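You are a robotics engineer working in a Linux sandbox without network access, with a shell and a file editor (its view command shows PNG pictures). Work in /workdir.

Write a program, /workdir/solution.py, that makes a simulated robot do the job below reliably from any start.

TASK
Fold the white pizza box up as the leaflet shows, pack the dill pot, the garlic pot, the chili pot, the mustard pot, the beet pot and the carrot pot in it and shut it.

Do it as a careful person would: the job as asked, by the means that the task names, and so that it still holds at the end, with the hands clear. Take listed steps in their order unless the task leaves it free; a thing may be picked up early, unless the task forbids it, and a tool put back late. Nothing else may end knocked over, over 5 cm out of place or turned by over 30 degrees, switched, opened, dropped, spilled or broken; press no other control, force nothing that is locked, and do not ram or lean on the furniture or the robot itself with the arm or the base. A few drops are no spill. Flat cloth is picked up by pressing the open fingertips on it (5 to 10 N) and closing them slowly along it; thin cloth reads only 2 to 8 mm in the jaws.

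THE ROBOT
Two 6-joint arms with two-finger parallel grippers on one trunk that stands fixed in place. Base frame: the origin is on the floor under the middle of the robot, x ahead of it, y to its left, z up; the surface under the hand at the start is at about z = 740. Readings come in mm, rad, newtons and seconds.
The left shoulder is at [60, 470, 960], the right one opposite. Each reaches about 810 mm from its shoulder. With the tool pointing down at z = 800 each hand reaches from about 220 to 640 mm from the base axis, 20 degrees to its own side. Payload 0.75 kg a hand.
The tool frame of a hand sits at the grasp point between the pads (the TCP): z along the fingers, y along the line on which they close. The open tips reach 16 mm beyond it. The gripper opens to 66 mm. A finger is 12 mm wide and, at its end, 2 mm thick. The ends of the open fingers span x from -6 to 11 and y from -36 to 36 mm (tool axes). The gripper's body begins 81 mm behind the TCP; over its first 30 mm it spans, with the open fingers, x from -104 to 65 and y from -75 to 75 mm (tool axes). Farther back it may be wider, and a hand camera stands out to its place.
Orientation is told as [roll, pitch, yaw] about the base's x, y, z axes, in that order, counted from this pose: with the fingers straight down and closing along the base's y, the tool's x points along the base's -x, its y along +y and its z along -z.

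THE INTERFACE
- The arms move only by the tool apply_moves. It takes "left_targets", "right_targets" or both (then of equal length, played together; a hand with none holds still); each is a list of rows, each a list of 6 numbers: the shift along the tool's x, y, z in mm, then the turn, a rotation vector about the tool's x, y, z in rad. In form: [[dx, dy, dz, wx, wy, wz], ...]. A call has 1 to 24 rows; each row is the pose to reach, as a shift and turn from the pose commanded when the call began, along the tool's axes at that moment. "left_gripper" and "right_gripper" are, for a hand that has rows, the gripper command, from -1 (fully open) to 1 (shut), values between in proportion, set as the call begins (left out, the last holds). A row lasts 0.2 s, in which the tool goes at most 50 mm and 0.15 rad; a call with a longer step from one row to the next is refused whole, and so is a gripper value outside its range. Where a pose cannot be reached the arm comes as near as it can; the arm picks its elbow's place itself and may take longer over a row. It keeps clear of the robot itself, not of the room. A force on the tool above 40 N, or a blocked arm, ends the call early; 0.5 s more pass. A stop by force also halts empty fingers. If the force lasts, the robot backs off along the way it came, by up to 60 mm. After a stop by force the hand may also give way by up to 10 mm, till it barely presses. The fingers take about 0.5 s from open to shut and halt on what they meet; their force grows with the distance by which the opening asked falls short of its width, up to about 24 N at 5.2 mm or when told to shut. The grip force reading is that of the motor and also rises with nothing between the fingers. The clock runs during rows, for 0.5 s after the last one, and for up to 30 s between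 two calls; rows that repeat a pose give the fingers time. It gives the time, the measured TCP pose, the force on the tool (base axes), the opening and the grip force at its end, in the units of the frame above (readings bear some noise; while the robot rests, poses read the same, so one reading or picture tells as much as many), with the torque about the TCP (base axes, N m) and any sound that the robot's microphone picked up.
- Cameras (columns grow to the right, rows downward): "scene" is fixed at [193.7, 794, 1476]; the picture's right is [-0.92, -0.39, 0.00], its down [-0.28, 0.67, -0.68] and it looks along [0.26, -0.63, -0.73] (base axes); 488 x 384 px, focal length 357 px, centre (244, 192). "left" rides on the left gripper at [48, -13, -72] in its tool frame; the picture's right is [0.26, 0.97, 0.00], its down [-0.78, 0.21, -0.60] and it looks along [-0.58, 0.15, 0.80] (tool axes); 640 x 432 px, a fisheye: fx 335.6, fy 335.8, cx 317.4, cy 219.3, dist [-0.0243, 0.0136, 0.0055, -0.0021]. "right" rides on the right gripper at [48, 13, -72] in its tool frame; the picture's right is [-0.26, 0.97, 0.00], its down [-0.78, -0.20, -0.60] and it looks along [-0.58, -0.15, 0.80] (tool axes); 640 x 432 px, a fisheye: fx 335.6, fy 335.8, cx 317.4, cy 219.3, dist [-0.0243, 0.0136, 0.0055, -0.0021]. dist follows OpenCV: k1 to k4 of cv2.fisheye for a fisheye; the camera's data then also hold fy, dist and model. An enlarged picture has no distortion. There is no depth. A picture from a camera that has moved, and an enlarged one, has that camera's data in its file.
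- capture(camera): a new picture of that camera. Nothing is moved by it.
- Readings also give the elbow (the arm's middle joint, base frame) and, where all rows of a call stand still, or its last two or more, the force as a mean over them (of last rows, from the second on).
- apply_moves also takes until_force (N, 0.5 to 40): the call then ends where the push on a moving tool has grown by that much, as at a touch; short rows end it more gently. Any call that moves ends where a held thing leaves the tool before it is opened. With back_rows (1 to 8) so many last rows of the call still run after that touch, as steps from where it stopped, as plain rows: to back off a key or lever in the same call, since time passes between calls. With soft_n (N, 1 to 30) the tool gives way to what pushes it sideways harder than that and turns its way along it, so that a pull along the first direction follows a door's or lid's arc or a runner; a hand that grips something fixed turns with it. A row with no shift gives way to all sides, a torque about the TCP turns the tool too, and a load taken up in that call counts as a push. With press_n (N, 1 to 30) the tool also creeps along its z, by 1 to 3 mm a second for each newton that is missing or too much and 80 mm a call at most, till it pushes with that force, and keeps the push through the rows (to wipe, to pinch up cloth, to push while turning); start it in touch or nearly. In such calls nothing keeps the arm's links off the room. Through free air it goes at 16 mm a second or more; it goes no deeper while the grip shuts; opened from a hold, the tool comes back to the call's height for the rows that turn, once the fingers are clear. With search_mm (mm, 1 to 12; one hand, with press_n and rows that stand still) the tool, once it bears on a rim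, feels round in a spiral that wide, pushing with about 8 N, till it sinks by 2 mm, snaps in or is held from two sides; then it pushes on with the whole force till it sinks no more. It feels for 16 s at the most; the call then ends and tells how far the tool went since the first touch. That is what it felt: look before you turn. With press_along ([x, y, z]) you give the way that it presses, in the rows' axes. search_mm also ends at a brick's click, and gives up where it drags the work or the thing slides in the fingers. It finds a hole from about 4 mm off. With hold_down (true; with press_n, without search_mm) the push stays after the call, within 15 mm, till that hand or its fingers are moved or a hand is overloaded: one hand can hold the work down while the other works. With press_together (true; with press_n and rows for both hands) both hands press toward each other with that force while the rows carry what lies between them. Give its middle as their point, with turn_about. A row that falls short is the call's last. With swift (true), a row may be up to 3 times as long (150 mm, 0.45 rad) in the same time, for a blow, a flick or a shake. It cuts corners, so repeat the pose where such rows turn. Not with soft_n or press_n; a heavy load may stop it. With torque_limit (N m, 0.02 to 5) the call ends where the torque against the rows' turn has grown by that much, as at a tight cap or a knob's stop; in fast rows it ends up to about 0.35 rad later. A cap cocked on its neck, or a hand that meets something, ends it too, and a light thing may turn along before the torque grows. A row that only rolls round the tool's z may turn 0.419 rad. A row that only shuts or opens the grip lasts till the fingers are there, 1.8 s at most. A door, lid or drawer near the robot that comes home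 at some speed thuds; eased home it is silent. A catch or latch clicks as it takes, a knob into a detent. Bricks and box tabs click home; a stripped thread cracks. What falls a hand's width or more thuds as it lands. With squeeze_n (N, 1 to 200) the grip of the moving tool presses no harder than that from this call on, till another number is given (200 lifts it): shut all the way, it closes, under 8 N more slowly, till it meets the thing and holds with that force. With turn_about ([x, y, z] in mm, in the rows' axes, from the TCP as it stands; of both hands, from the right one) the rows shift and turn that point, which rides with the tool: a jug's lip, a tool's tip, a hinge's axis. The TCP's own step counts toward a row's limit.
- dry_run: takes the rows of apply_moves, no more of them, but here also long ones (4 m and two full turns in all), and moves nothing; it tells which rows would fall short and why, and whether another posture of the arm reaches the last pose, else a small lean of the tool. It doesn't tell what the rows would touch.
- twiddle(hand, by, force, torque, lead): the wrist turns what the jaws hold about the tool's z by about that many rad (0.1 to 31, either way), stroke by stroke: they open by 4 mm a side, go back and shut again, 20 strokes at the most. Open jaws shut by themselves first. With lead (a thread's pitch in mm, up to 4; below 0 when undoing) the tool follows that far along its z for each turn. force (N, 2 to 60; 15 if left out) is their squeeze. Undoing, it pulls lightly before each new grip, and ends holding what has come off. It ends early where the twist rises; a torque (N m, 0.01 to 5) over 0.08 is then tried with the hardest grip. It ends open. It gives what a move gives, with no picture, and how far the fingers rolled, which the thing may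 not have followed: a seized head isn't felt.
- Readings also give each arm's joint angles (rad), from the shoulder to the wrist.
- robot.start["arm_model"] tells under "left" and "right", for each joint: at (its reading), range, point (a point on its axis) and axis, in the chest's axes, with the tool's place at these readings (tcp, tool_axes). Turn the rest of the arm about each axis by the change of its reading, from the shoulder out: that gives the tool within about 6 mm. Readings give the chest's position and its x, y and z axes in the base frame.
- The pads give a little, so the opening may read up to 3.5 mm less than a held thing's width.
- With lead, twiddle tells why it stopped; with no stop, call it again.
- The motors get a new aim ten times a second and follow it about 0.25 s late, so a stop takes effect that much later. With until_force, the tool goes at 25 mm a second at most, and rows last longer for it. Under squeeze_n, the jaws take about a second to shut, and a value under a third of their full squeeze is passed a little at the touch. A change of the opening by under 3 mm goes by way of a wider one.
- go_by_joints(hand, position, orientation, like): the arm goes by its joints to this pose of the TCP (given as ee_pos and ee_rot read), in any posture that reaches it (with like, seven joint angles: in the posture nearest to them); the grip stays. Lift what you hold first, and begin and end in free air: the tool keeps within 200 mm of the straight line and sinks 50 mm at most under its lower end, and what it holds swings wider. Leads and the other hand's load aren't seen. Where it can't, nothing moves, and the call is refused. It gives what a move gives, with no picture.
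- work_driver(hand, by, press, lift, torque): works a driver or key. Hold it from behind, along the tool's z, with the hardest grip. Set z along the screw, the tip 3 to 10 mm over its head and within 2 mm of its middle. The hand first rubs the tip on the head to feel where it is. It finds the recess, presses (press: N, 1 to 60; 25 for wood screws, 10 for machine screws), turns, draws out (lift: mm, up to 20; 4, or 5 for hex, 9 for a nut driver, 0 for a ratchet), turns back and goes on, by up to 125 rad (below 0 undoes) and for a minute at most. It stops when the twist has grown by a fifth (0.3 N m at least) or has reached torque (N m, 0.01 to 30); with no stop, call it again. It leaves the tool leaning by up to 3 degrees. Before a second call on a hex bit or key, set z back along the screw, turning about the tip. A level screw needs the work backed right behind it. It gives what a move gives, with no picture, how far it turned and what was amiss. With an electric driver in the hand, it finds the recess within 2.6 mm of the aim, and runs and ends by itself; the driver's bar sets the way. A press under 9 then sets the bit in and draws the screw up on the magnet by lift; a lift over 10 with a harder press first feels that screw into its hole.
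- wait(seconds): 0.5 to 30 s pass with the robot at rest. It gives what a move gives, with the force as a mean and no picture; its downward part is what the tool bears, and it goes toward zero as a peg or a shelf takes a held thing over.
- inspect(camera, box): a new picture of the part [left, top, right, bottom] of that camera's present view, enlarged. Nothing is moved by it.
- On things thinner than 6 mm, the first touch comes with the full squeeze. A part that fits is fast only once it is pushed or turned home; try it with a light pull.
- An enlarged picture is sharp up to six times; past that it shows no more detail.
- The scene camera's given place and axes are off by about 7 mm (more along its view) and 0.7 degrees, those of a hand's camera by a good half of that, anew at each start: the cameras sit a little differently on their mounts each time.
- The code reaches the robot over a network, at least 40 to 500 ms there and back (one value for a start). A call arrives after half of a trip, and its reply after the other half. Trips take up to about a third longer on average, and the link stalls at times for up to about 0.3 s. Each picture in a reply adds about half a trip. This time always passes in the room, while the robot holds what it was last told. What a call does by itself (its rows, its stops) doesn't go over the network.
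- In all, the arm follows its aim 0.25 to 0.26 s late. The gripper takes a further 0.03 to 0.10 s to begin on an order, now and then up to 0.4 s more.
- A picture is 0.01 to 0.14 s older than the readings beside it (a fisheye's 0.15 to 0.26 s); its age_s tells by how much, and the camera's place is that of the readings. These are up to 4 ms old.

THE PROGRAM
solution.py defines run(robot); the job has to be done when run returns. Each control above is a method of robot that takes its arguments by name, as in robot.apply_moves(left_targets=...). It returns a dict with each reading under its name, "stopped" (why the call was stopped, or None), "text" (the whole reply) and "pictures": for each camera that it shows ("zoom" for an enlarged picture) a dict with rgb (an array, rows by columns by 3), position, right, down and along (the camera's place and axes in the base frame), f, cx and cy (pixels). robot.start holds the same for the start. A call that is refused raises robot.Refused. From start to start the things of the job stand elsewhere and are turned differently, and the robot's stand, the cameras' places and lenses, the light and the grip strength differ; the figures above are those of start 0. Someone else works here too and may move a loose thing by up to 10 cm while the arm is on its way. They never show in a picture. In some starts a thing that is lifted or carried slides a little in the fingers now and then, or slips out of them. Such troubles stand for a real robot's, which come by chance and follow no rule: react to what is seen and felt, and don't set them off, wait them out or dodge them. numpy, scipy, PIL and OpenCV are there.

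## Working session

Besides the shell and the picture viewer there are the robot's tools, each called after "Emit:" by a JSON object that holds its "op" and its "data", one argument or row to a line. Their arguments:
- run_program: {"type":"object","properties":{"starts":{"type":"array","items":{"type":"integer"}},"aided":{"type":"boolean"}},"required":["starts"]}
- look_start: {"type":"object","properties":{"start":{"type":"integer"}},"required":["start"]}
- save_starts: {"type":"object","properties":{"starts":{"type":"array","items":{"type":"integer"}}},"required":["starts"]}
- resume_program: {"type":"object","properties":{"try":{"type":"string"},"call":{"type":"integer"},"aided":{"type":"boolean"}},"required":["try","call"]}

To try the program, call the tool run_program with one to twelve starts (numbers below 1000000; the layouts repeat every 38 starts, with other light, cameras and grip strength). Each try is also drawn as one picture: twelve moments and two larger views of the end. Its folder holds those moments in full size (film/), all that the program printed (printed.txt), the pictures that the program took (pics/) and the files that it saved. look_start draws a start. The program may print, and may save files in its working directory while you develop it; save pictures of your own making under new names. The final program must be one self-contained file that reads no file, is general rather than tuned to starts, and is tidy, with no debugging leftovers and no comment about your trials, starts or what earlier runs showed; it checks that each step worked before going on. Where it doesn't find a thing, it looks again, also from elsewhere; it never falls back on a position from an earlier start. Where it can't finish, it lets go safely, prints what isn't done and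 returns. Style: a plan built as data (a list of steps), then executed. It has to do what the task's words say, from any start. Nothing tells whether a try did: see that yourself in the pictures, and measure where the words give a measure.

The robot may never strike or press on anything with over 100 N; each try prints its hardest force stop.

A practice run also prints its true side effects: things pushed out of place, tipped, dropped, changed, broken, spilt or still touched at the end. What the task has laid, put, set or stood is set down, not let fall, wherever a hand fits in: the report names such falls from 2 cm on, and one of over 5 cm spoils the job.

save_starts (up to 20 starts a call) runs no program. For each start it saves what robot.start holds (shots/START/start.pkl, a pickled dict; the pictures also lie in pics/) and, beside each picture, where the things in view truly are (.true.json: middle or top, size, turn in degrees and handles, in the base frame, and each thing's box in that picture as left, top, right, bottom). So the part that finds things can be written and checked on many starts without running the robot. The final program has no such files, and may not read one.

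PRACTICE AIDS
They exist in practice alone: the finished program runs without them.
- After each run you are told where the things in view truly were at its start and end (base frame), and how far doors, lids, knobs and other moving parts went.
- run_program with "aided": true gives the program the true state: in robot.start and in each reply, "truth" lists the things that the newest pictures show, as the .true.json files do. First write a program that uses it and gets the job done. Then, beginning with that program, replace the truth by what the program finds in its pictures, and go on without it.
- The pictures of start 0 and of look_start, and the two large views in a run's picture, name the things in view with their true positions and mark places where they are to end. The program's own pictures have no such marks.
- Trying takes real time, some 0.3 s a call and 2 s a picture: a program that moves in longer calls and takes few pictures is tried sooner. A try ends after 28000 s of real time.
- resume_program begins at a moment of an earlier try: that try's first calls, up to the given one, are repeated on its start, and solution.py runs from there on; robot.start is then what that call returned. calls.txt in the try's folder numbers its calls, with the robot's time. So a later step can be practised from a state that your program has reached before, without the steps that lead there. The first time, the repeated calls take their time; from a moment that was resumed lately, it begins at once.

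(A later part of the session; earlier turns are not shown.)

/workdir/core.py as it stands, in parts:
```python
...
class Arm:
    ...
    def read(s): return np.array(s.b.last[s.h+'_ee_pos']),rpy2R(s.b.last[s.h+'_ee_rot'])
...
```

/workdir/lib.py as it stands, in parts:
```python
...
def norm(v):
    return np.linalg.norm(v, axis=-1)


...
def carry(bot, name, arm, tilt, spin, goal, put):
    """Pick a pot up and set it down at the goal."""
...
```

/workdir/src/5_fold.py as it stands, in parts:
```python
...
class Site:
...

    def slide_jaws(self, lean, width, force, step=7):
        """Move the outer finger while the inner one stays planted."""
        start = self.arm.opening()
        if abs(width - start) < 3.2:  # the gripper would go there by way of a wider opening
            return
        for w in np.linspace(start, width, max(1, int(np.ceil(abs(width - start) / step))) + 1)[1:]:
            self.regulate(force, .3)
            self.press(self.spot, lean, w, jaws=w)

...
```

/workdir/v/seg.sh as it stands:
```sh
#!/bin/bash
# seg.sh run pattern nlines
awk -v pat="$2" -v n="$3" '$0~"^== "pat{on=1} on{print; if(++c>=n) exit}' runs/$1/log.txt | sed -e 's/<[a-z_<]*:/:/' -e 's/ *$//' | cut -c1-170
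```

View /tmp/a.png

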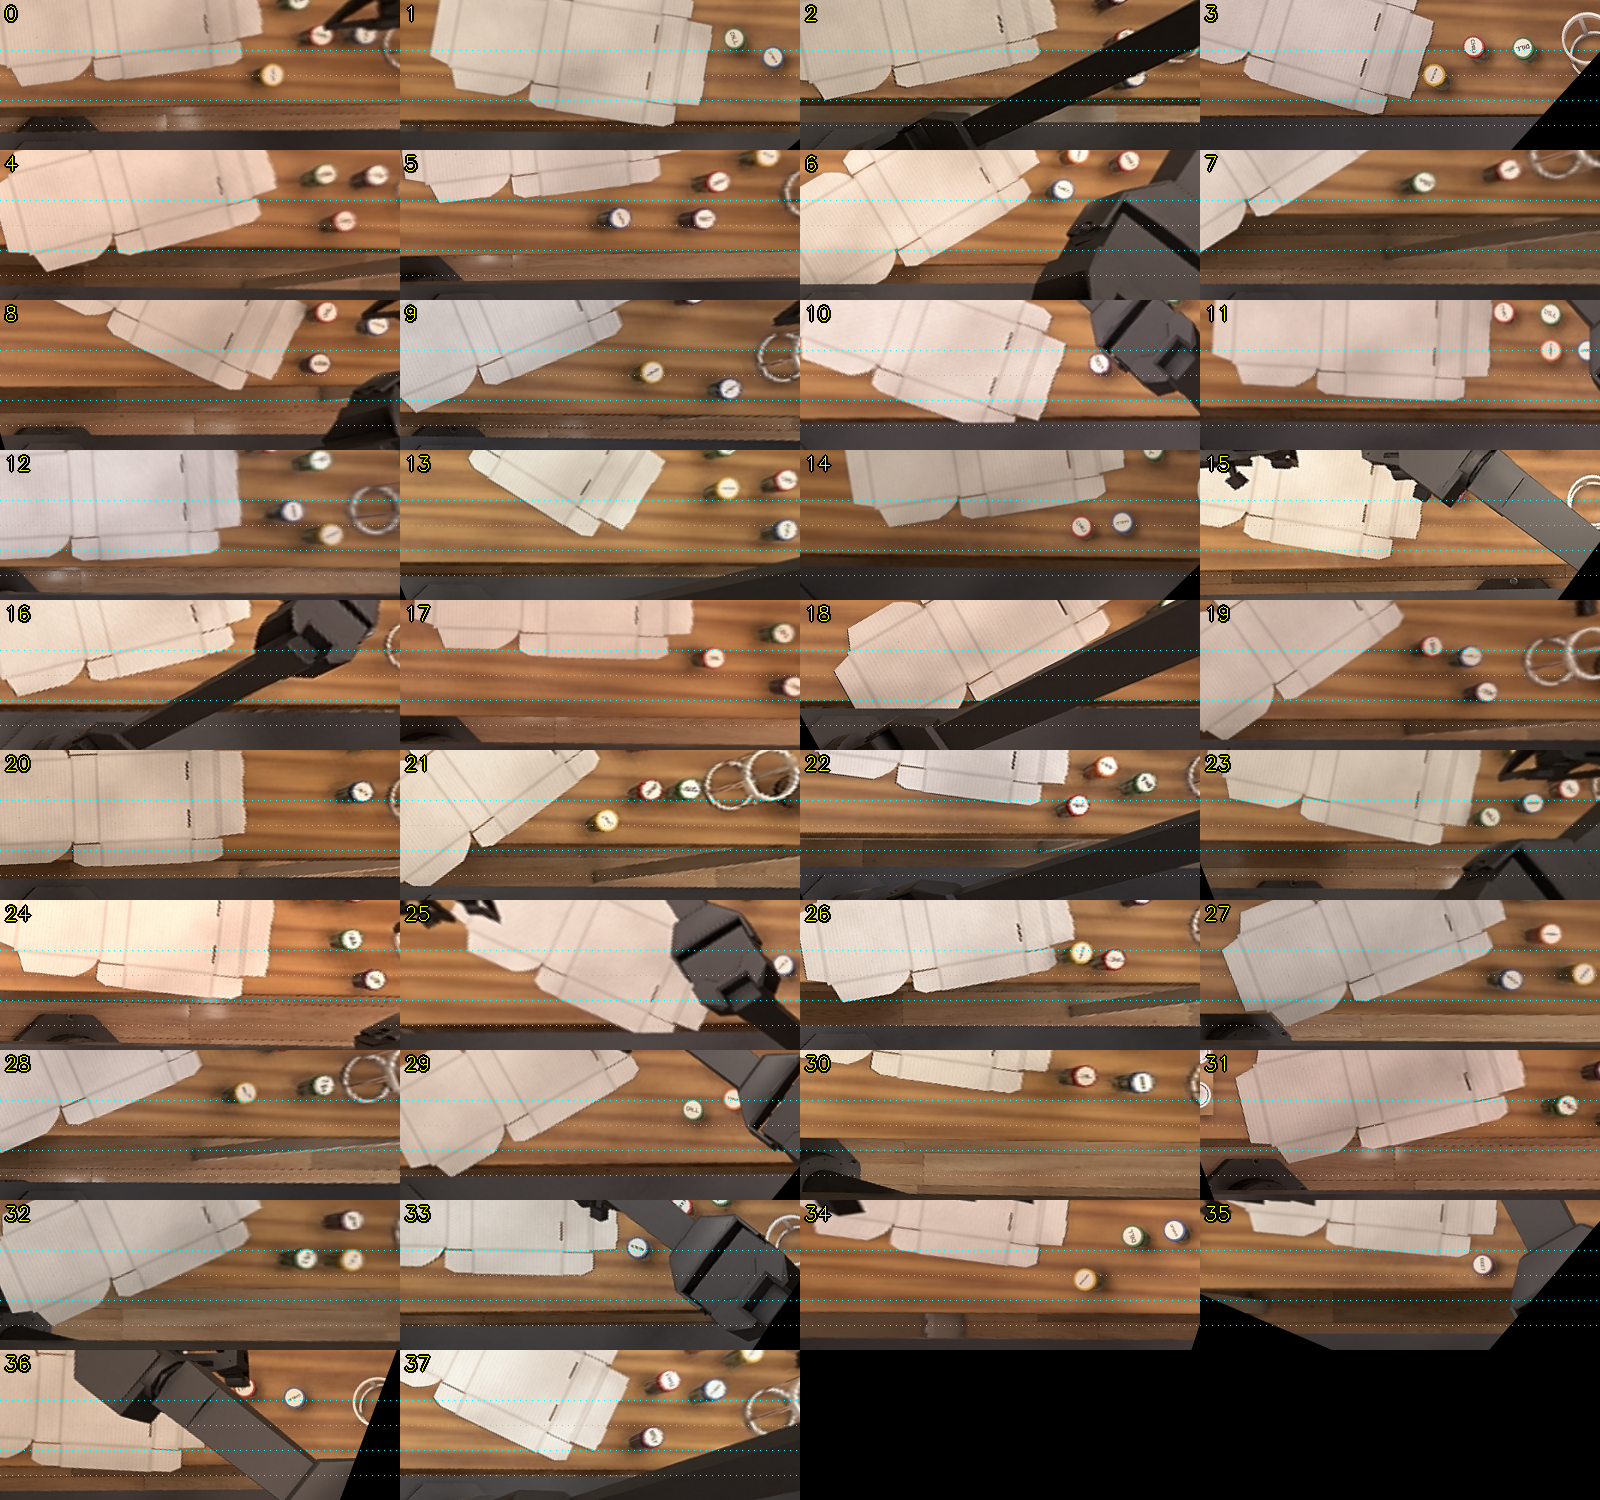

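```bash
cd /workdir; cat > /tmp/a.py <<'E'
import re,glob,numpy as np
rows=[]
for f in sorted(glob.glob('runs/059_*/log.txt')):
    L=open(f).read().split('\n')
    for i,l in enumerate(L):
        m=re.match(r'\d+ jaws<carry.*: ([lr]) (\S+) (\S+) (\S+) w (\d+)/(\d+)',l)
        if m and int(m.group(6))>10:
            j=i
            while 'POTS' not in L[j]: j-=1
            ps=[(float(a),float(b)) for a,b in re.findall(r'\[ *(-?\d+)\. +(-?\d+)\.\]',L[j])]
            t=np.array([float(m.group(2)),float(m.group(3))]); d=min(np.linalg.norm(t-p) for p in ps)
            zs=[re.search(r': [lr] \S+ \S+ (\S+)',x).group(1) for x in L[j+1:i]]
            nx=[re.search(r': [lr] \S+ \S+ (\S+)',x).group(1)+x.split()[1][0] for x in L[i+1:i+12] if re.search(r': [lr] \S+ \S+ (\S+)',x)]
            rows.append((f[9:16],m.group(1),round(d),int(m.group(4)),int(m.group(5)),' '.join(zs),' '.join(nx)))
a=np.array([r[2:5] for r in rows]); print(len(a),np.percentile(a,[5,25,50,75,95],axis=0))
for r in rows:
    if r[4]<35 or r[2]>4 or not 6<=r[3]<=13: print(r)
E
python /tmp/a.py
```

```text
134 [[ 0.    2.   36.65]
 [ 1.    5.   38.  ]
 [ 2.    7.   39.  ]
 [ 3.    9.   39.  ]
 [ 4.35 12.35 41.  ]]
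('start42', 'l', 2, 11, 0, '37 38 42 8 9', '12l 53l 101r 221s 265s 279s 279j 265s 288s')
('start42', 'l', 5, 13, 41, '37 37 34 3 0 14', '57t 86t 68s 17t 16t 16t 15c 15j 81r 166s 166j')
('start42', 'l', 4, 3, 38, '40 37 38 7 5 4', '63t 68t 69t 71s 71s 19t 18t 17t 11c 10j 86r')
('start42', 'l', 4, 3, 37, '37 31 36 6 2 2', '62t 70t 74s 74s 18t 21t 20t 13c 13j 89r 170s')
('start42', 'l', 2, 4, 38, '40 39 39 7 10 5', '60t 74t 70t 67s 18t 16t 17t 14c 13j 82r 166s')
('start42', 'l', 4, 1, 37, '42 37 39 5 5 0', '66t 69s 20t 18t 14c 12j 83r 167s 167j')
('start42', 'r', 3, 3, 38, '42 9 9 4', '34t 48t 44t 41s 42s 15t 12t 12t 11c 11j 81r')
('start45', 'l', 9, 0, 0, '42 38 42 9 5 0', '1l 43l 100r 236s 264s 282s 282j 263s 289s')
('start45', 'l', 4, 3, 38, '41 37 37 7 5 4', '30t 52t 47t 43s 42s 20t 16t 15t 10c 10j 84r')
('start45', 'l', 4, 16, 41, '45 30 46 12 1 10', '37t 44t 45t 39s 18t 15t 18t 14c 14j 83r 210s')
('start47', 'r', 3, 14, 41, '41 41 42 10 7 12', '43t 51t 47s 18t 14c 12j 85r 239s 268s')
('start47', 'l', 4, 0, 37, '41 39 39 8 8 -0', '60t 72t 69s 69s 22t 13c 12j 81r 176s 176j')
('start47', 'r', 5, 16, 41, '40 37 36 9 7 15', '33t 46t 53t 38s 17t 17t 16t 15c 9j 80r 229s')
('start48', 'l', 1, 5, 38, '39 37 39 6 2 3', '60t 69t 71s 72s 18t 18t 18t 12c 11j 82r 174s')
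('start48', 'l', 4, 2, 37, '42 39 36 6 5 1', '57t 73t 65t 69s 70s 18t 16t 17t 13c 12j 84r')
('start52', 'r', 1, 5, 40, '38 33 37 6', '33t 41t 45s 45s 15t 13t 8c 9j 87r 85s 85j')
('start52', 'r', 1, 5, 39, '39 35 38 7', '38t 41s 11t 11t 13t 4c 4j 77r 227s 263s 203s')
('start52', 'l', 1, 4, 38, '35 32 39 4 -1 2', '55t 68t 63s 15t 15t 9c 8j 82r 167s 167j')
('start52', 'r', 0, 5, 39, '38 4 5', '39t 40s 11t 10t 9t 6c 6j 78r 230s 265s 202s')
('start52', 'l', 2, 4, 0, '38 37 36 5 3 3', '4l 46l 100r 224s 265s 276s 276j 265s 285s')
('start52', 'r', 2, 5, 39, '38 37 38 6', '38t 42t 42s 12t 11t 12t 5c 4j 81r 231s 266s')
('start52', 'l', 1, 4, 38, '38 36 36 6', '54t 67t 70s 69s 18t 15t 15t 10c 10j 85r 166s')
('start52', 'r', 3, 2, 39, '38 5 5 2', '32t 44t 36s 12t 10t 9t 7c 6j 81r 233s 267s')
('start52', 'r', 1, 5, 39, '39 38 38 6', '40t 42s 11t 11t 11t 7c 7j 81r 233s 267s 206s')
('start52', 'l', 2, 2, 37, '38 5 3 1', '56t 66t 64s 15t 11c 11j 83r 166s 166j')
('start57', 'l', 8, 1, 36, '44 38 33 12 11 2', '34t 49t 46t 47s 18t 11t 17t 6c 5j 77r')
('start57', 'l', 3, 6, 0, '40 38 41 9', '5l 51l 103r 227s 267s 279s 280j 266s 284s')
('start57', 'l', 6, 2, 38, '39 41 8 7 4', '63t 71t 69s 18t 17t 19t 13c 10j 86r 172s 172j')
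('start57', 'r', 3, 5, 38, '42 7 9 5', '38t 46t 47t 42s 17t 10c 9j 83r 234s 268s 208s')
('start64', 'l', 0, 5, 39, '38 37 41 7', '58t 67t 68s 67s 18t 10c 9j 85r 167s 167j')
('start64', 'l', 2, 4, 38, '37 37 36 4 3 4', '60t 67t 70s 70s 18t 10c 10j 85r 166s 167j')
('start64', 'l', 0, 5, 38, '39 34 38 6', '57t 70t 66t 66s 17t 10c 9j 82r 167s 167j')
('start64', 'r', 2, 5, 38, '37 38 6 6 6', '38t 44t 39t 42s 13t 13t 12t 6c 3j 82r 231s')
('start67', 'l', 4, 2, 37, '40 40 40 7 5 2', '57t 74t 70s 71s 21t 12c 12j 84r 172s 172j')
('start70', 'l', 1, 7, 0, '40 26 41 5 5 6', '7l 53l 103r 226s 262s 286s 286j 311s 311j')
('start70', 'r', 6, 4, 38, '41 11 8 3', '32t 49t 38t 43s 18t 13t 16t 8c 8j 83r 243s')
('start70', 'l', 3, 5, 38, '38 34 39 6 4 5', '59t 71t 64s 18t 17t 18t 11c 10j 82r 176s 175j')
('start73', 'l', 4, 3, 38, '38 35 33 4 9 3', '59t 71t 66t 66s 67s 18t 17t 19t 11c 9j 83r')
('start73', 'l', 2, 5, 38, '37 37 39 4 9 5', '63t 68t 73s 72s 20t 15c 14j 88r 177s 178j')
('start73', 'r', 1, 8, 0, '43 38 40 11 10 9', '10l 55l 105r 265s 286s 286j 265s 283s 271s')
('start73', 'l', 4, 3, 38, '32 36 34 2 7 3', '59t 70t 66s 17t 16t 15t 16c 16j 82r 177s 177j')
('start75', 'l', 6, 5, 38, '40 40 38 13 12 5', '39t 47t 47s 16t 15t 11t 16c 16j 77r')
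('start75', 'l', 4, 4, 38, '41 40 41 9 8 4', '61t 68t 75t 72s 18t 17t 20t 15c 15j 84r 173s')
('start75', 'r', 2, 14, 39, '42 41 41 5 6 9', '35t 44t 51t 43s 19t 11c 11j 80r 238s 267s 209s')
```

```bash
cd /workdir; for r in 67 73 75; do echo; echo $r; v/seg.sh 059_start$r "roll" 110 | grep -v "swing:\|jaws: .*w 66" | awk '/Not yet/{print; exit} /__init__/{on=1} on{print}' | sed -e 's/slide_jaws/sj/' | cut -c1-125; done
```

```text
67
963 __init__: R -17 -112 62 w 0/23 F 4 -0 9 | 88 3 96 89 89 82 82 | 0 -1 -0
964 press: R -18 -112 62 w 0/22 F 3 -0 16 | 88 3 96 89 89 82 82 | 0 -1 -0
965 press: A -13 -1 4 B 29 -1 39 ph 40 w 55/0 F 3 2 8 | 88 3 96 89 89 82 82 | 0 -1 -0
966 press: A -13 -1 4 B 37 -2 45 ph 40 w 65/0 F 2 1 7 | 89 3 96 89 89 82 82 | 0 -1 -0
967 roll_front: A -58 0 93 B 8 -0 93 ph -0 w 66/0 F 0 -0 -0 | 89 3 97 89 89 82 82 | 0 -1 -0
968 roll_front: A -31 -0 89 B 17 -0 89 ph 0 w 48/0 F -2 -3 -0 | 89 3 97 89 89 82 82 | 0 -1 -0
969 roll_front: A -29 -1 49 B 15 -1 49 ph -0 w 44/0 F 0 0 2 | 89 3 104 89 89 82 82 | 0 -1 -0
970 roll_front: A -28 1 40 B 12 0 40 ph 0 w 40/0 F 0 -1 7 | 90 5 116 90 90 83 83 | 0 -1 -0 1
971 press: A -32 2 31 B 4 1 31 ph -0 w 36/2 F 1 1 14 | 90 12 117 90 90 84 83 | 1 -1 -0
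972 press: A -27 2 28 B 4 2 28 ph 0 w 31/5 F 2 1 17 | 90 19 118 90 90 84 84 | 1 -1 -0
973 press: A -22 2 26 B 4 2 26 ph 0 w 27/10 F -1 -4 20 | 90 26 119 90 90 85 85 | 2 -1 0
974 press: A -17 2 20 B 5 2 20 ph 1 w 22/6 F -0 -1 15 | 90 39 119 90 90 87 87 | 2 -1 1 1
975 press: A -14 -0 10 B 3 -0 10 ph 0 w 17/6 F -1 -1 -0 | 90 44 124 90 90 88 88 | 1 -1 2 1 !! stopped in row 2 (left hand): t
976 press: A -16 -1 14 B -0 -1 14 ph 0 w 16/2 F -2 -3 -0 | 90 49 121 90 90 88 88 | -2 -2 1 2 !! stopped in row 2 (left hand):
977 press: A -18 1 12 B 1 1 12 ph 0 w 18/1 F -3 -4 2 | 90 44 122 90 90 88 88 | -1 -1 -0
978 press: A -11 1 12 B -3 1 12 ph 0 w 8/26 F -0 -2 -1 | 91 57 122 90 90 88 88 | -5 -0 0 1 !! stopped in row 2 (left hand): t
979 press: A -12 0 11 B -4 0 11 ph -0 w 8/25 F 2 4 -1 | 91 57 122 90 90 88 88 | -6 -1 -0 1
980 jaws: A -13 -1 12 B -5 -1 12 ph -0 w 8/32 F 2 2 -0 | 91 58 122 90 90 88 88 | -6 -2 -0 1
981 press: R -16 -115 58 w 0/22 F -8 1 14 | 90 59 121 90 90 88 88 | -5 -2 1 1
982 press: R -15 -115 58 w 0/22 F -7 -0 24 | 90 59 120 90 90 88 88 | -5 -3 1 2
983 jaws: A -11 -1 12 B -2 -1 12 ph 0 w 9/11 F -0 -0 -2 | 90 68 112 90 90 88 88 | -5 -3 1 2
984 press: R -15 -116 57 w 0/22 F -7 1 29 | 90 70 110 90 90 88 88 | -5 -3 1 2
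985 jaws: A -12 -2 12 B -0 -2 12 ph -0 w 12/0 F -0 -2 0 | 90 84 97 90 90 89 89 | -5 -3 1 3 !! heard: click, click
986 leave: R -14 -113 56 w 0/23 F 1 -0 1 | 90 82 99 90 90 89 89 | -4 -3 1
987 leave: R 21 -115 134 w 0/23 F -4 1 -2 | 90 77 102 90 90 89 89 | -4 -3 1
991 roll_front: A -20 2 20 B 10 2 21 ph 0 w 30/0 F 3 3 -2 | 87 52 98 89 89 88 88 | 7 -1 -0
992 leave: A -19 1 108 B 11 1 109 ph 1 w 30/0 F -1 1 -2 | 54 39 79 86 86 88 88 | 2 2 1
996 TRACK 1 1.97 ok fw,wt,iw [399.  228.1] -7.9 fw=56 wt=36 iw=82 ls=87 lfe=90 lbe=87 rs=87 rfe=92 rbe=88 ERR [ 0.7 -0.4] 0.2
>> Not yet done: roll the inner wall over until its tabs click

73
940 __init__: R -15 -101 58 w 0/25 F 4 -3 5 | 82 14 90 88 88 83 81 | -1 -2 -0
941 press: R -15 -101 58 w 0/26 F 4 -2 16 | 83 14 90 88 89 83 81 | -1 -2 -0
942 press: A -17 -3 4 B 27 -3 40 ph 40 w 56/0 F -2 -3 11 | 83 14 90 88 89 83 81 | -1 -2 -0
943 press: A -17 -3 4 B 34 -3 45 ph 39 w 65/0 F -2 -4 10 | 83 15 90 88 89 83 81 | -1 -2 -0
944 roll_front: A -60 1 90 B 6 1 90 ph -0 w 66/0 F 1 0 -1 | 83 15 90 88 89 83 81 | -1 -2 -0
945 roll_front: A -31 -1 88 B 17 -1 88 ph -0 w 48/0 F -2 -3 0 | 83 15 90 88 89 83 81 | -1 -2 -0
946 roll_front: A -31 -0 50 B 13 -0 50 ph 0 w 44/0 F 1 -1 4 | 83 16 92 88 88 83 82 | -1 -2 -0
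947 roll_front: A -29 0 43 B 11 0 43 ph 1 w 40/0 F 2 -0 10 | 85 15 104 89 89 84 84 | -1 -2 -0 2
948 press: A -31 -4 25 B 4 -4 25 ph -0 w 35/3 F 5 2 6 | 88 19 120 89 89 87 87 | 0 -3 0 2
949 press: A -30 -6 17 B 0 -6 16 ph -0 w 30/3 F 1 -0 5 | 90 20 129 90 90 88 88 | -3 -3 3 3
950 press: A -26 -5 13 B 0 -5 13 ph -0 w 27/2 F 3 4 1 | 90 27 128 90 90 88 88 | -2 -3 3  !! stopped in row 2 (left hand): the
951 press: A -25 -2 19 B -1 -3 19 ph -0 w 24/4 F 1 1 -2 | 90 24 130 90 90 88 88 | -3 -1 2 1
952 press: A -22 -1 19 B -0 -1 19 ph 0 w 21/1 F -0 -0 2 | 90 30 128 90 90 88 88 | -3 1 1  !! stopped in row 2 (left hand): th
953 press: A -22 -0 18 B -1 -0 18 ph 0 w 21/2 F -3 -5 5 | 90 30 128 90 90 88 88 | -3 1 1
954 press: A -18 -0 18 B -2 -0 18 ph 0 w 16/9 F -1 -3 5 | 90 39 127 90 90 88 88 | -4 1 1
955 press: A -14 1 17 B -2 1 17 ph 0 w 12/11 F -3 -4 5 | 91 49 124 90 90 89 89 | -3 1 1
956 jaws: A -10 2 16 B -2 2 16 ph 0 w 8/31 F 1 1 6 | 91 57 122 90 90 89 89 | -4 2 0
957 press: R -14 -102 55 w 0/26 F -10 3 15 | 90 59 120 90 90 89 89 | -3 2 1 1
958 press: R -13 -101 55 w 0/25 F -6 2 24 | 90 59 120 90 90 89 89 | -3 2 1 2
959 jaws: A -13 2 16 B 0 2 16 ph 0 w 13/13 F -0 1 0 | 89 71 102 90 90 88 88 | -3 2 0 2
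960 press: R -13 -102 54 w 0/26 F -4 1 30 | 90 70 107 90 90 88 88 | -3 2 1 2
961 jaws: A -11 2 16 B -1 2 16 ph 1 w 10/11 F -0 -0 -0 | 90 70 107 90 90 88 88 | -3 2 1 2
962 jaws: A -13 2 16 B 0 2 16 ph 0 w 13/0 F 0 1 0 | 90 70 107 90 90 88 88 | -3 2 1 1
963 jaws: A -11 2 16 B -1 2 16 ph 0 w 10/14 F 2 -0 1 | 90 70 109 90 90 88 88 | -3 2 1 1
964 press: R -13 -102 54 w 0/26 F -3 1 13 | 90 70 110 90 90 88 88 | -4 2 1 1
965 jaws: A -13 2 16 B 1 2 16 ph 0 w 14/0 F -0 -0 1 | 90 70 106 90 90 88 88 | -4 2 1 1
966 press: R -13 -102 54 w 0/26 F -3 1 21 | 90 70 106 90 90 88 88 | -4 2 1 1
967 press: R -12 -102 54 w 0/25 F -4 1 35 | 90 71 105 90 90 88 88 | -4 2 1 1
968 jaws: A -13 2 16 B 1 2 16 ph 0 w 14/0 F -0 0 0 | 90 71 105 90 90 88 88 | -3 2 1 1
969 jaws: A -12 2 16 B -1 2 16 ph 0 w 11/14 F 1 0 0 | 90 70 106 90 90 88 88 | -2 2 1 1
970 jaws: A -12 2 16 B -1 2 16 ph 0 w 11/14 F 0 1 -0 | 90 70 106 90 90 88 88 | -2 2 1 1
971 jaws: A -12 2 16 B 1 2 16 ph 0 w 13/0 F -0 -0 -0 | 90 71 105 90 90 88 88 | -2 2 1 1
972 leave: R -13 -102 55 w 0/26 F 1 -1 1 | 90 65 108 90 90 88 88 | -1 2 1
973 leave: R 19 -121 135 w 0/25 F -3 1 -2 | 90 64 109 90 90 88 88 | -1 2 1
978 roll_front: A -45 2 24 B 21 2 25 ph 1 w 66/0 F 5 4 -2 | 59 38 77 85 85 86 86 | -5 2 1
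979 leave: A -46 4 115 B 20 3 115 ph 1 w 66/0 F -0 0 -2 | 54 38 77 84 84 85 85 | -7 3 1
983 TRACK 1 2.05 ok fw,wt,iw [391.1 180.4] -5.8 fw=55 wt=35 iw=79 ls=84 lfe=90 lbe=86 rs=84 rfe=90 rbe=88 ERR [-0.1 -0.1] -0.
>> Not yet done: roll the inner wall over until its tabs click

75
1013 __init__: R -16 -101 61 w 0/22 F 4 -2 7 | 86 6 94 89 89 82 81 | -0 -1 0
1014 press: R -17 -102 61 w 0/21 F 4 -2 17 | 88 7 94 89 89 82 81 | -0 -1 0
1015 press: A -14 -0 3 B 28 -0 38 ph 40 w 55/0 F 1 -1 8 | 88 7 94 89 89 82 81 | -0 -1 0
1016 press: A -14 -0 3 B 36 -1 45 ph 40 w 65/0 F -0 -2 9 | 88 7 94 89 89 82 81 | -0 -1 0
1017 roll_front: A -57 1 92 B 9 1 92 ph -0 w 66/0 F 0 1 -2 | 88 7 95 89 89 82 81 | -0 -1 0
1018 roll_front: A -31 1 90 B 17 1 90 ph -0 w 48/0 F -2 -3 -0 | 88 7 95 89 89 82 81 | -0 -1 0
1019 roll_front: A -31 -1 49 B 13 -1 48 ph -0 w 44/0 F 0 1 2 | 88 7 99 89 89 82 81 | -0 -1 0
1020 roll_front: A -29 -0 41 B 11 -0 41 ph 0 w 40/0 F -1 -1 8 | 89 8 113 89 89 83 83 | -0 -1 0 2
1021 press: A -34 -0 29 B 2 -0 29 ph 0 w 36/8 F 2 1 10 | 90 14 117 90 90 84 84 | 2 -2 0
1022 press: A -36 -3 17 B 0 -3 17 ph -0 w 36/24 F 0 1 4 | 90 14 123 90 90 85 85 | -1 -1 0 4
1023 press: A -29 -3 12 B 0 -3 12 ph -0 w 29/22 F -2 -3 3 | 90 24 126 90 90 86 86 | -1 -1 0 6
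1024 press: A -21 -3 8 B 1 -3 8 ph 0 w 22/6 F -2 -4 4 | 90 39 124 90 90 87 87 | -0 -1 0 7
1025 press: A -12 -3 8 B 3 -3 8 ph 0 w 15/2 F -0 0 1 | 90 51 120 90 90 88 88 | 3 -2 2  !! stopped in row 2 (left hand): the h
1026 press: A -20 0 12 B -6 0 12 ph -0 w 15/10 F 1 2 -1 | 90 45 124 90 90 88 87 | -5 -0 1
1027 press: A -14 2 13 B -5 2 13 ph -0 w 9/28 F -2 -3 1 | 91 54 125 90 90 88 87 | -4 1 0 1
1028 jaws: A -13 2 13 B -5 2 13 ph -0 w 8/25 F 0 -1 1 | 91 57 122 90 90 88 88 | -4 1 0
1029 press: R -16 -102 57 w 0/22 F -4 1 18 | 90 59 121 90 90 88 88 | -4 1 0 1
1030 press: R -16 -103 57 w 0/22 F -9 3 24 | 90 60 120 90 90 88 88 | -4 1 0 1
1031 jaws: A -13 3 13 B -3 3 13 ph -0 w 10/11 F 0 -1 -0 | 90 69 109 90 90 88 88 | -3 0 0 2
1032 press: R -15 -103 56 w 0/22 F -8 2 28 | 90 73 108 90 90 88 88 | -4 1 0 2
1033 jaws: A -12 3 13 B -2 3 13 ph 0 w 10/1 F 0 1 -1 | 90 82 97 90 90 89 89 | -2 1 1  !! heard: click, click | stopped in row
1034 leave: R -14 -103 55 w 0/22 F 1 -1 3 | 90 80 100 90 90 89 89 | -2 0 1
1035 leave: R 19 -120 131 w 0/21 F -4 1 -1 | 90 77 103 90 90 89 89 | -2 -1 0
1039 roll_front: A -20 8 24 B 10 8 25 ph 0 w 31/1 F 1 -0 -3 | 87 51 96 89 89 88 88 | 9 2 0 1
1040 leave: A -20 7 112 B 10 7 112 ph 1 w 30/0 F -0 -0 -2 | 53 40 78 85 85 87 87 | 3 6 1
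1044 TRACK 1 1.91 ok fw,wt,iw [406.9 222.6] -5.5 fw=55 wt=34 iw=84 ls=86 lfe=90 lbe=88 rs=86 rfe=90 rbe=91 ERR [0.2 0.3] -0.3
>> Not yet done: roll the inner wall over until its tabs click
```

```bash
cd /workdir; for d in runs/058_* runs/059_*; do echo $d; awk '/^== roll/{on=1} /^== fold up the right lid/{exit} on&&/click/&&!/^==|^>>/{c=9; print prev} c>0&&!/swing|rise/{print} {c--; prev=$0}' $d/log.txt | sed -e 's/<[a-z_<]*:/:/' -e 's/ ph [-0-9]*//' -e 's/(.*//' | awk -F'|' '{split($2,a," "); print $1 "|" a[1], a[2], a[3] "|" $3 $4}' | grep -v "leave: A\|TRACK\|press: R" | cut -c1-110; done 2>/dev/null | head -150
```

```text
runs/058_start0
1009 jaws: A -11 3 14 B -2 3 14 w 9/7 F 1 1 2 |90 70 110| -3 0 1 1 
1011 jaws: A -11 3 14 B -1 3 14 w 10/4 F 0 -1 3 |90 84 97| -4 0 2 3 
1012 leave: R -14 -113 57 w 0/19 F 1 -0 3 |90 84 97| -4 0 2 1 
1013 leave: R 15 -131 136 w 0/19 F -4 2 -2 |90 84 97| -3 0 2  
1017 roll_front: A -18 6 20 B 12 6 20 w 30/0 F -3 -3 0 |90 82 97| -3 0 2  
runs/058_start1
953 jaws: A -11 1 12 B -1 1 12 w 10/6 F -0 -1 0 |90 80 100| -3 -0 1 4 !! heard: click, click
954 leave: R -12 -102 54 w 0/23 F -0 1 -0 |90 80 100| -2 -1 2 1 
955 leave: R -10 -101 58 w 0/23 F 1 0 2 |90 80 100| -1 -1 1  !! stopped in row 3 
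>> Trouble |  |
960 let_go: R -1 -74 171 w 66/0 F -0 0 -2 |90 80 100| -1 -1 1  !! right hand out of reach, : row 1 
runs/058_start10
968 jaws: A -15 -4 3 B -5 -4 3 w 9/3 F 2 2 4 |90 80 100| -5 -5 1 3 !! heard: click, click
969 leave: R -14 -101 56 w 0/24 F -2 -0 2 |90 80 100| -5 -5 1 2 
970 leave: R 18 -119 131 w 0/24 F -3 1 -2 |90 80 100| -5 -5 1  
975 roll_front: A -24 -5 5 B 6 -5 5 w 30/0 F 3 3 -2 |90 79 100| -9 -5 1  
runs/058_start11
948 jaws: A -12 0 14 B -2 0 14 w 10/2 F -1 -2 0 |90 63 116| -3 -1 1 2 
952 jaws: A -10 -0 14 B -1 -0 14 w 10/3 F -1 -2 -0 |90 84 97| -3 -1 1 3 
953 leave: R -12 -101 54 w 0/26 F 1 -0 -0 |90 84 96| -2 -1 2  
954 leave: R 19 -118 131 w 0/25 F -3 1 -2 |90 84 96| -2 -1 2  
runs/058_start14
runs/058_start16
1051 jaws: A -11 3 12 B -2 3 12 w 10/4 F -2 -1 1 |90 81 100| -3 2 1 2 !! heard: click, click
1052 leave: R -14 -114 55 w 0/23 F 2 -2 2 |90 81 100| -3 2 2 1 
1053 leave: R 18 -131 132 w 0/24 F -4 0 -3 |90 81 100| -3 2 2  
1057 roll_front: A -21 6 16 B 9 5 16 w 30/0 F -1 -1 -0 |90 79 100| -3 2 2  
runs/058_start18
948 jaws: A -12 -2 11 B -3 -2 11 w 9/4 F -0 1 2 |90 83 98| -3 -4 0 3 
949 leave: R -13 -102 55 w 0/24 F -1 0 0 |90 83 98| -2 -4 2  
950 leave: R 19 -117 130 w 0/25 F -3 1 -2 |90 83 98| -2 -4 2  
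runs/058_start19
998 jaws: A -13 0 12 B -3 0 12 w 10/0 F -0 -1 -0 |90 84 97| -4 -0 2  
999 leave: R -14 -115 54 w 0/24 F 2 -1 0 |90 80 98| -4 0 1  
1000 leave: R -15 -113 56 w 0/24 F -1 0 -0 |89 79 100| -3 0 1  !! stopped in row 1 
runs/058_start23
1000 jaws: A -11 2 13 B -2 2 13 w 9/1 F 1 1 1 |90 64 116| -4 -1 0 1 
1003 jaws: A -11 1 13 B -1 1 13 w 10/4 F 0 1 1 |90 89 92| -4 -1 1 3 
1004 leave: R -13 -115 55 w 0/23 F -1 -1 2 |90 90 91| -3 -1 2  
1005 leave: R 20 -131 130 w 0/23 F -3 1 -2 |90 90 91| -3 -1 1  
runs/058_start26
1011 jaws: A -12 -4 6 B -2 -4 6 w 10/11 F 2 1 1 |90 71 109| -5 -3 5 4 
1012 jaws: A -13 -5 6 B -1 -5 6 w 12/1 F 2 1 0 |90 83 98| -4 -3 5 5 !! heard: click, click
1013 leave: R -13 -113 55 w 0/26 F 2 -2 2 |90 82 98| -4 -3 6  
1014 leave: R 26 -112 113 w 0/26 F -3 1 -2 |90 82 98| -4 -4 9  
1017 roll_front: A -26 -7 5 B 4 -7 4 w 30/0 F 2 3 -1 |90 82 98| -6 -5 9  
1020 jaws: A -96 12 121 B -64 -45 121 w 66/0 F 2 4 -1 |90 82 98| -6 -5 9  
runs/058_start6
1024 jaws: A -10 1 12 B -1 1 12 w 10/16 F 0 0 -0 |90 82 99| -3 -0 5 2 !! heard: click, click
1025 leave: R -14 -113 59 w 0/23 F -0 -0 1 |90 80 99| -2 -1 5 1 !! stopped in row 2 
1026 leave: R 16 -130 137 w 0/24 F -4 1 -1 |90 80 100| -1 -1 4  
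1030 roll_front: A -19 3 16 B 11 3 16 w 30/0 F -1 -2 -0 |90 78 101| -1 -1 4  
runs/058_start9
runs/059_start42
1026 jaws: A -13 -2 12 B 1 -2 12 w 14/0 F 1 2 -2 |90 72 107| -4 -2 2 1 
1030 jaws: A -14 -1 12 B -0 -1 12 w 14/0 F 1 1 -0 |90 87 93| -3 -2 2 3 
1031 leave: R -16 -112 58 w 0/19 F 4 -0 2 |89 87 92| -3 -2 2  
1032 leave: R 13 -130 133 w 0/20 F -3 0 -2 |89 87 92| -3 -2 2  
runs/059_start45
1063 jaws: A -9 -1 12 B 1 -0 12 w 10/3 F -0 -2 -0 |90 82 98| 1 -3 4 3 
1064 leave: R -16 -102 57 w 0/18 F 0 -1 5 |90 82 98| 1 -3 4 2 
1065 leave: R 17 -120 117 w 0/19 F -3 1 -3 |90 82 98| 3 -4 4  
1068 roll_front: A -18 -3 12 B 11 -3 12 w 30/0 F 2 4 -2 |90 81 98| 3 -3 4  
runs/059_start47
933 jaws: A -10 -1 5 B 0 -1 5 w 10/3 F 1 2 2 |90 64 116| -0 -1 4 3 
935 jaws: A -10 -2 5 B 1 -2 5 w 10/3 F 2 1 2 |90 82 99| 0 -1 4 4 
936 leave: R -14 -101 56 w 0/16 F -1 -1 6 |90 82 98| 0 -2 4 3 
937 leave: R 20 -118 119 w 0/16 F -3 0 -1 |90 82 98| 1 -2 5  
940 roll_front: A -21 -2 5 B 9 -2 5 w 30/0 F 2 4 -3 |90 80 99| 1 -2 5  
runs/059_start48
905 jaws: A -13 1 13 B -4 1 13 w 9/12 F -2 -2 -1 |90 69 111| -5 1 1 2 
908 jaws: A -12 1 12 B -2 1 12 w 10/4 F -1 -2 1 |90 87 93| -5 1 1 4 
909 leave: R -17 -100 56 w 0/21 F 3 -1 2 |90 88 92| -4 1 1  
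910 leave: R 14 -118 132 w 0/22 F -3 2 -2 |90 88 92| -4 1 1  
runs/059_start52
1069 jaws: A -12 1 13 B -2 1 13 w 10/1 F 0 -0 1 |90 66 113| -4 -2 1 2 
1071 jaws: A -11 1 13 B -2 1 13 w 10/3 F 1 -0 1 |90 81 99| -4 -2 1 3 
1072 leave: R -13 -113 53 w 0/26 F 1 -0 1 |90 82 98| -3 -2 2  
1073 leave: R 21 -130 127 w 0/26 F -3 0 -2 |90 82 98| -3 -2 2  
1078 roll_front: A -17 5 24 B 12 5 24 w 30/0 F 2 2 -2 |90 80 99| -3 -2 2  
runs/059_start57
958 jaws: A -7 -2 11 B 6 -2 11 w 13/0 F -0 -0 0 |90 82 99| 3 -3 3 3 
959 leave: R -12 -102 55 w 0/17 F 2 -0 0 |90 81 98| 4 -3 4  
960 leave: R 18 -117 134 w 0/17 F -4 1 -2 |90 81 98| 4 -3 4  
964 roll_front: A -18 3 20 B 12 3 21 w 30/0 F -0 1 -1 |90 81 98| 3 -3 4  
runs/059_start64
887 jaws: A -13 -2 5 B -3 -2 5 w 10/6 F 0 0 1 |90 69 111| -5 -5 4 3 
889 jaws: A -14 -3 5 B -4 -3 5 w 10/5 F 0 -0 1 |90 81 100| -6 -6 5 4 
890 leave: R -17 -116 56 w 0/19 F -1 -1 2 |90 81 99| -5 -6 6 1 
891 leave: R 22 -127 118 w 0/19 F -5 1 -2 |90 81 99| -5 -6 6  
894 roll_front: A -25 -4 4 B 6 -4 4 w 30/0 F 4 4 -2 |90 79 100| -5 -6 6  
runs/059_start67
985 jaws: A -12 -2 12 B -0 -2 12 w 12/0 F -0 -2 0 |90 84 97| -5 -3 1 3 !! heard: click, click
986 leave: R -14 -113 56 w 0/23 F 1 -0 1 |90 82 99| -4 -3 1  
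987 leave: R 21 -115 134 w 0/23 F -4 1 -2 |90 77 102| -4 -3 1  
991 roll_front: A -20 2 20 B 10 2 21 w 30/0 F 3 3 -2 |87 52 98| 7 -1 -0  
1068 jaws: A -18 -4 8 B 2 -4 8 w 20/7 F 1 2 -1 |90 85 96| -6 -4 4 3 !! heard: click, click
1069 leave: R -14 -116 55 w 0/22 F 0 -0 1 |90 85 96| -7 -4 3  
1070 leave: R 16 -134 133 w 0/23 F -3 2 -1 |90 84 96| -7 -4 3  
1075 roll_front: A -23 -0 18 B 7 -0 18 w 30/0 F 3 4 -1 |89 83 96| -6 -3 2  
runs/059_start70
965 jaws: A -9 1 16 B 4 1 16 w 14/0 F 2 1 -1 |90 72 106| 2 0 1  
968 jaws: A -10 0 15 B 4 0 16 w 14/0 F 2 1 -1 |90 90 91| 2 -0 1 2 
969 leave: R -15 -101 55 w 0/25 F 3 -0 1 |89 88 91| 2 -0 1  
970 leave: R 16 -118 131 w 0/25 F -4 1 -2 |89 88 91| 2 -0 1  
974 roll_front: A -19 1 18 B 11 1 18 w 30/0 F -1 -1 -1 |89 88 91| 2 -0 1  
runs/059_start72
runs/059_start73
1057 jaws: A -15 -2 8 B -4 -2 8 w 10/15 F 4 4 -0 |90 70 108| -6 -6 5 1 
1058 jaws: A -15 -3 8 B -4 -3 8 w 11/2 F 3 3 0 |90 86 95| -7 -6 5 2 !! heard: click, click
1059 leave: R -12 -117 53 w 0/26 F 2 0 -1 |90 85 95| -6 -6 5  
1060 leave: R 21 -135 131 w 0/25 F -3 1 -2 |90 85 95| -6 -6 5  
1065 roll_front: A -24 -1 18 B 6 -1 18 w 30/0 F 2 4 -2 |89 84 95| -6 -5 5  
runs/059_start75
1033 jaws: A -12 3 13 B -2 3 13 w 10/1 F 0 1 -1 |90 82 97| -2 1 1  !! heard: click, click  stopped in row 2 
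1034 leave: R -14 -103 55 w 0/22 F 1 -1 3 |90 80 100| -2 0 1  
1035 leave: R 19 -120 131 w 0/21 F -4 1 -1 |90 77 103| -2 -1 0  
1039 roll_front: A -20 8 24 B 10 8 25 w 31/1 F 1 -0 -3 |87 51 96| 9 2 0 1 
1100 jaws: A -12 1 13 B 1 1 13 w 14/0 F 2 3 -2 |90 75 104| -1 -2 1 1 
1104 jaws: A -13 2 14 B 1 2 14 w 14/0 F 2 2 -1 |90 90 90| -0 -2 1 2 
1105 leave: R -13 -114 55 w 0/21 F 0 -0 -0 |89 89 90| -0 -2 1  
1106 leave: R 18 -129 135 w 0/21 F -3 1 -2 |89 89 90| -0 -2 1  
```

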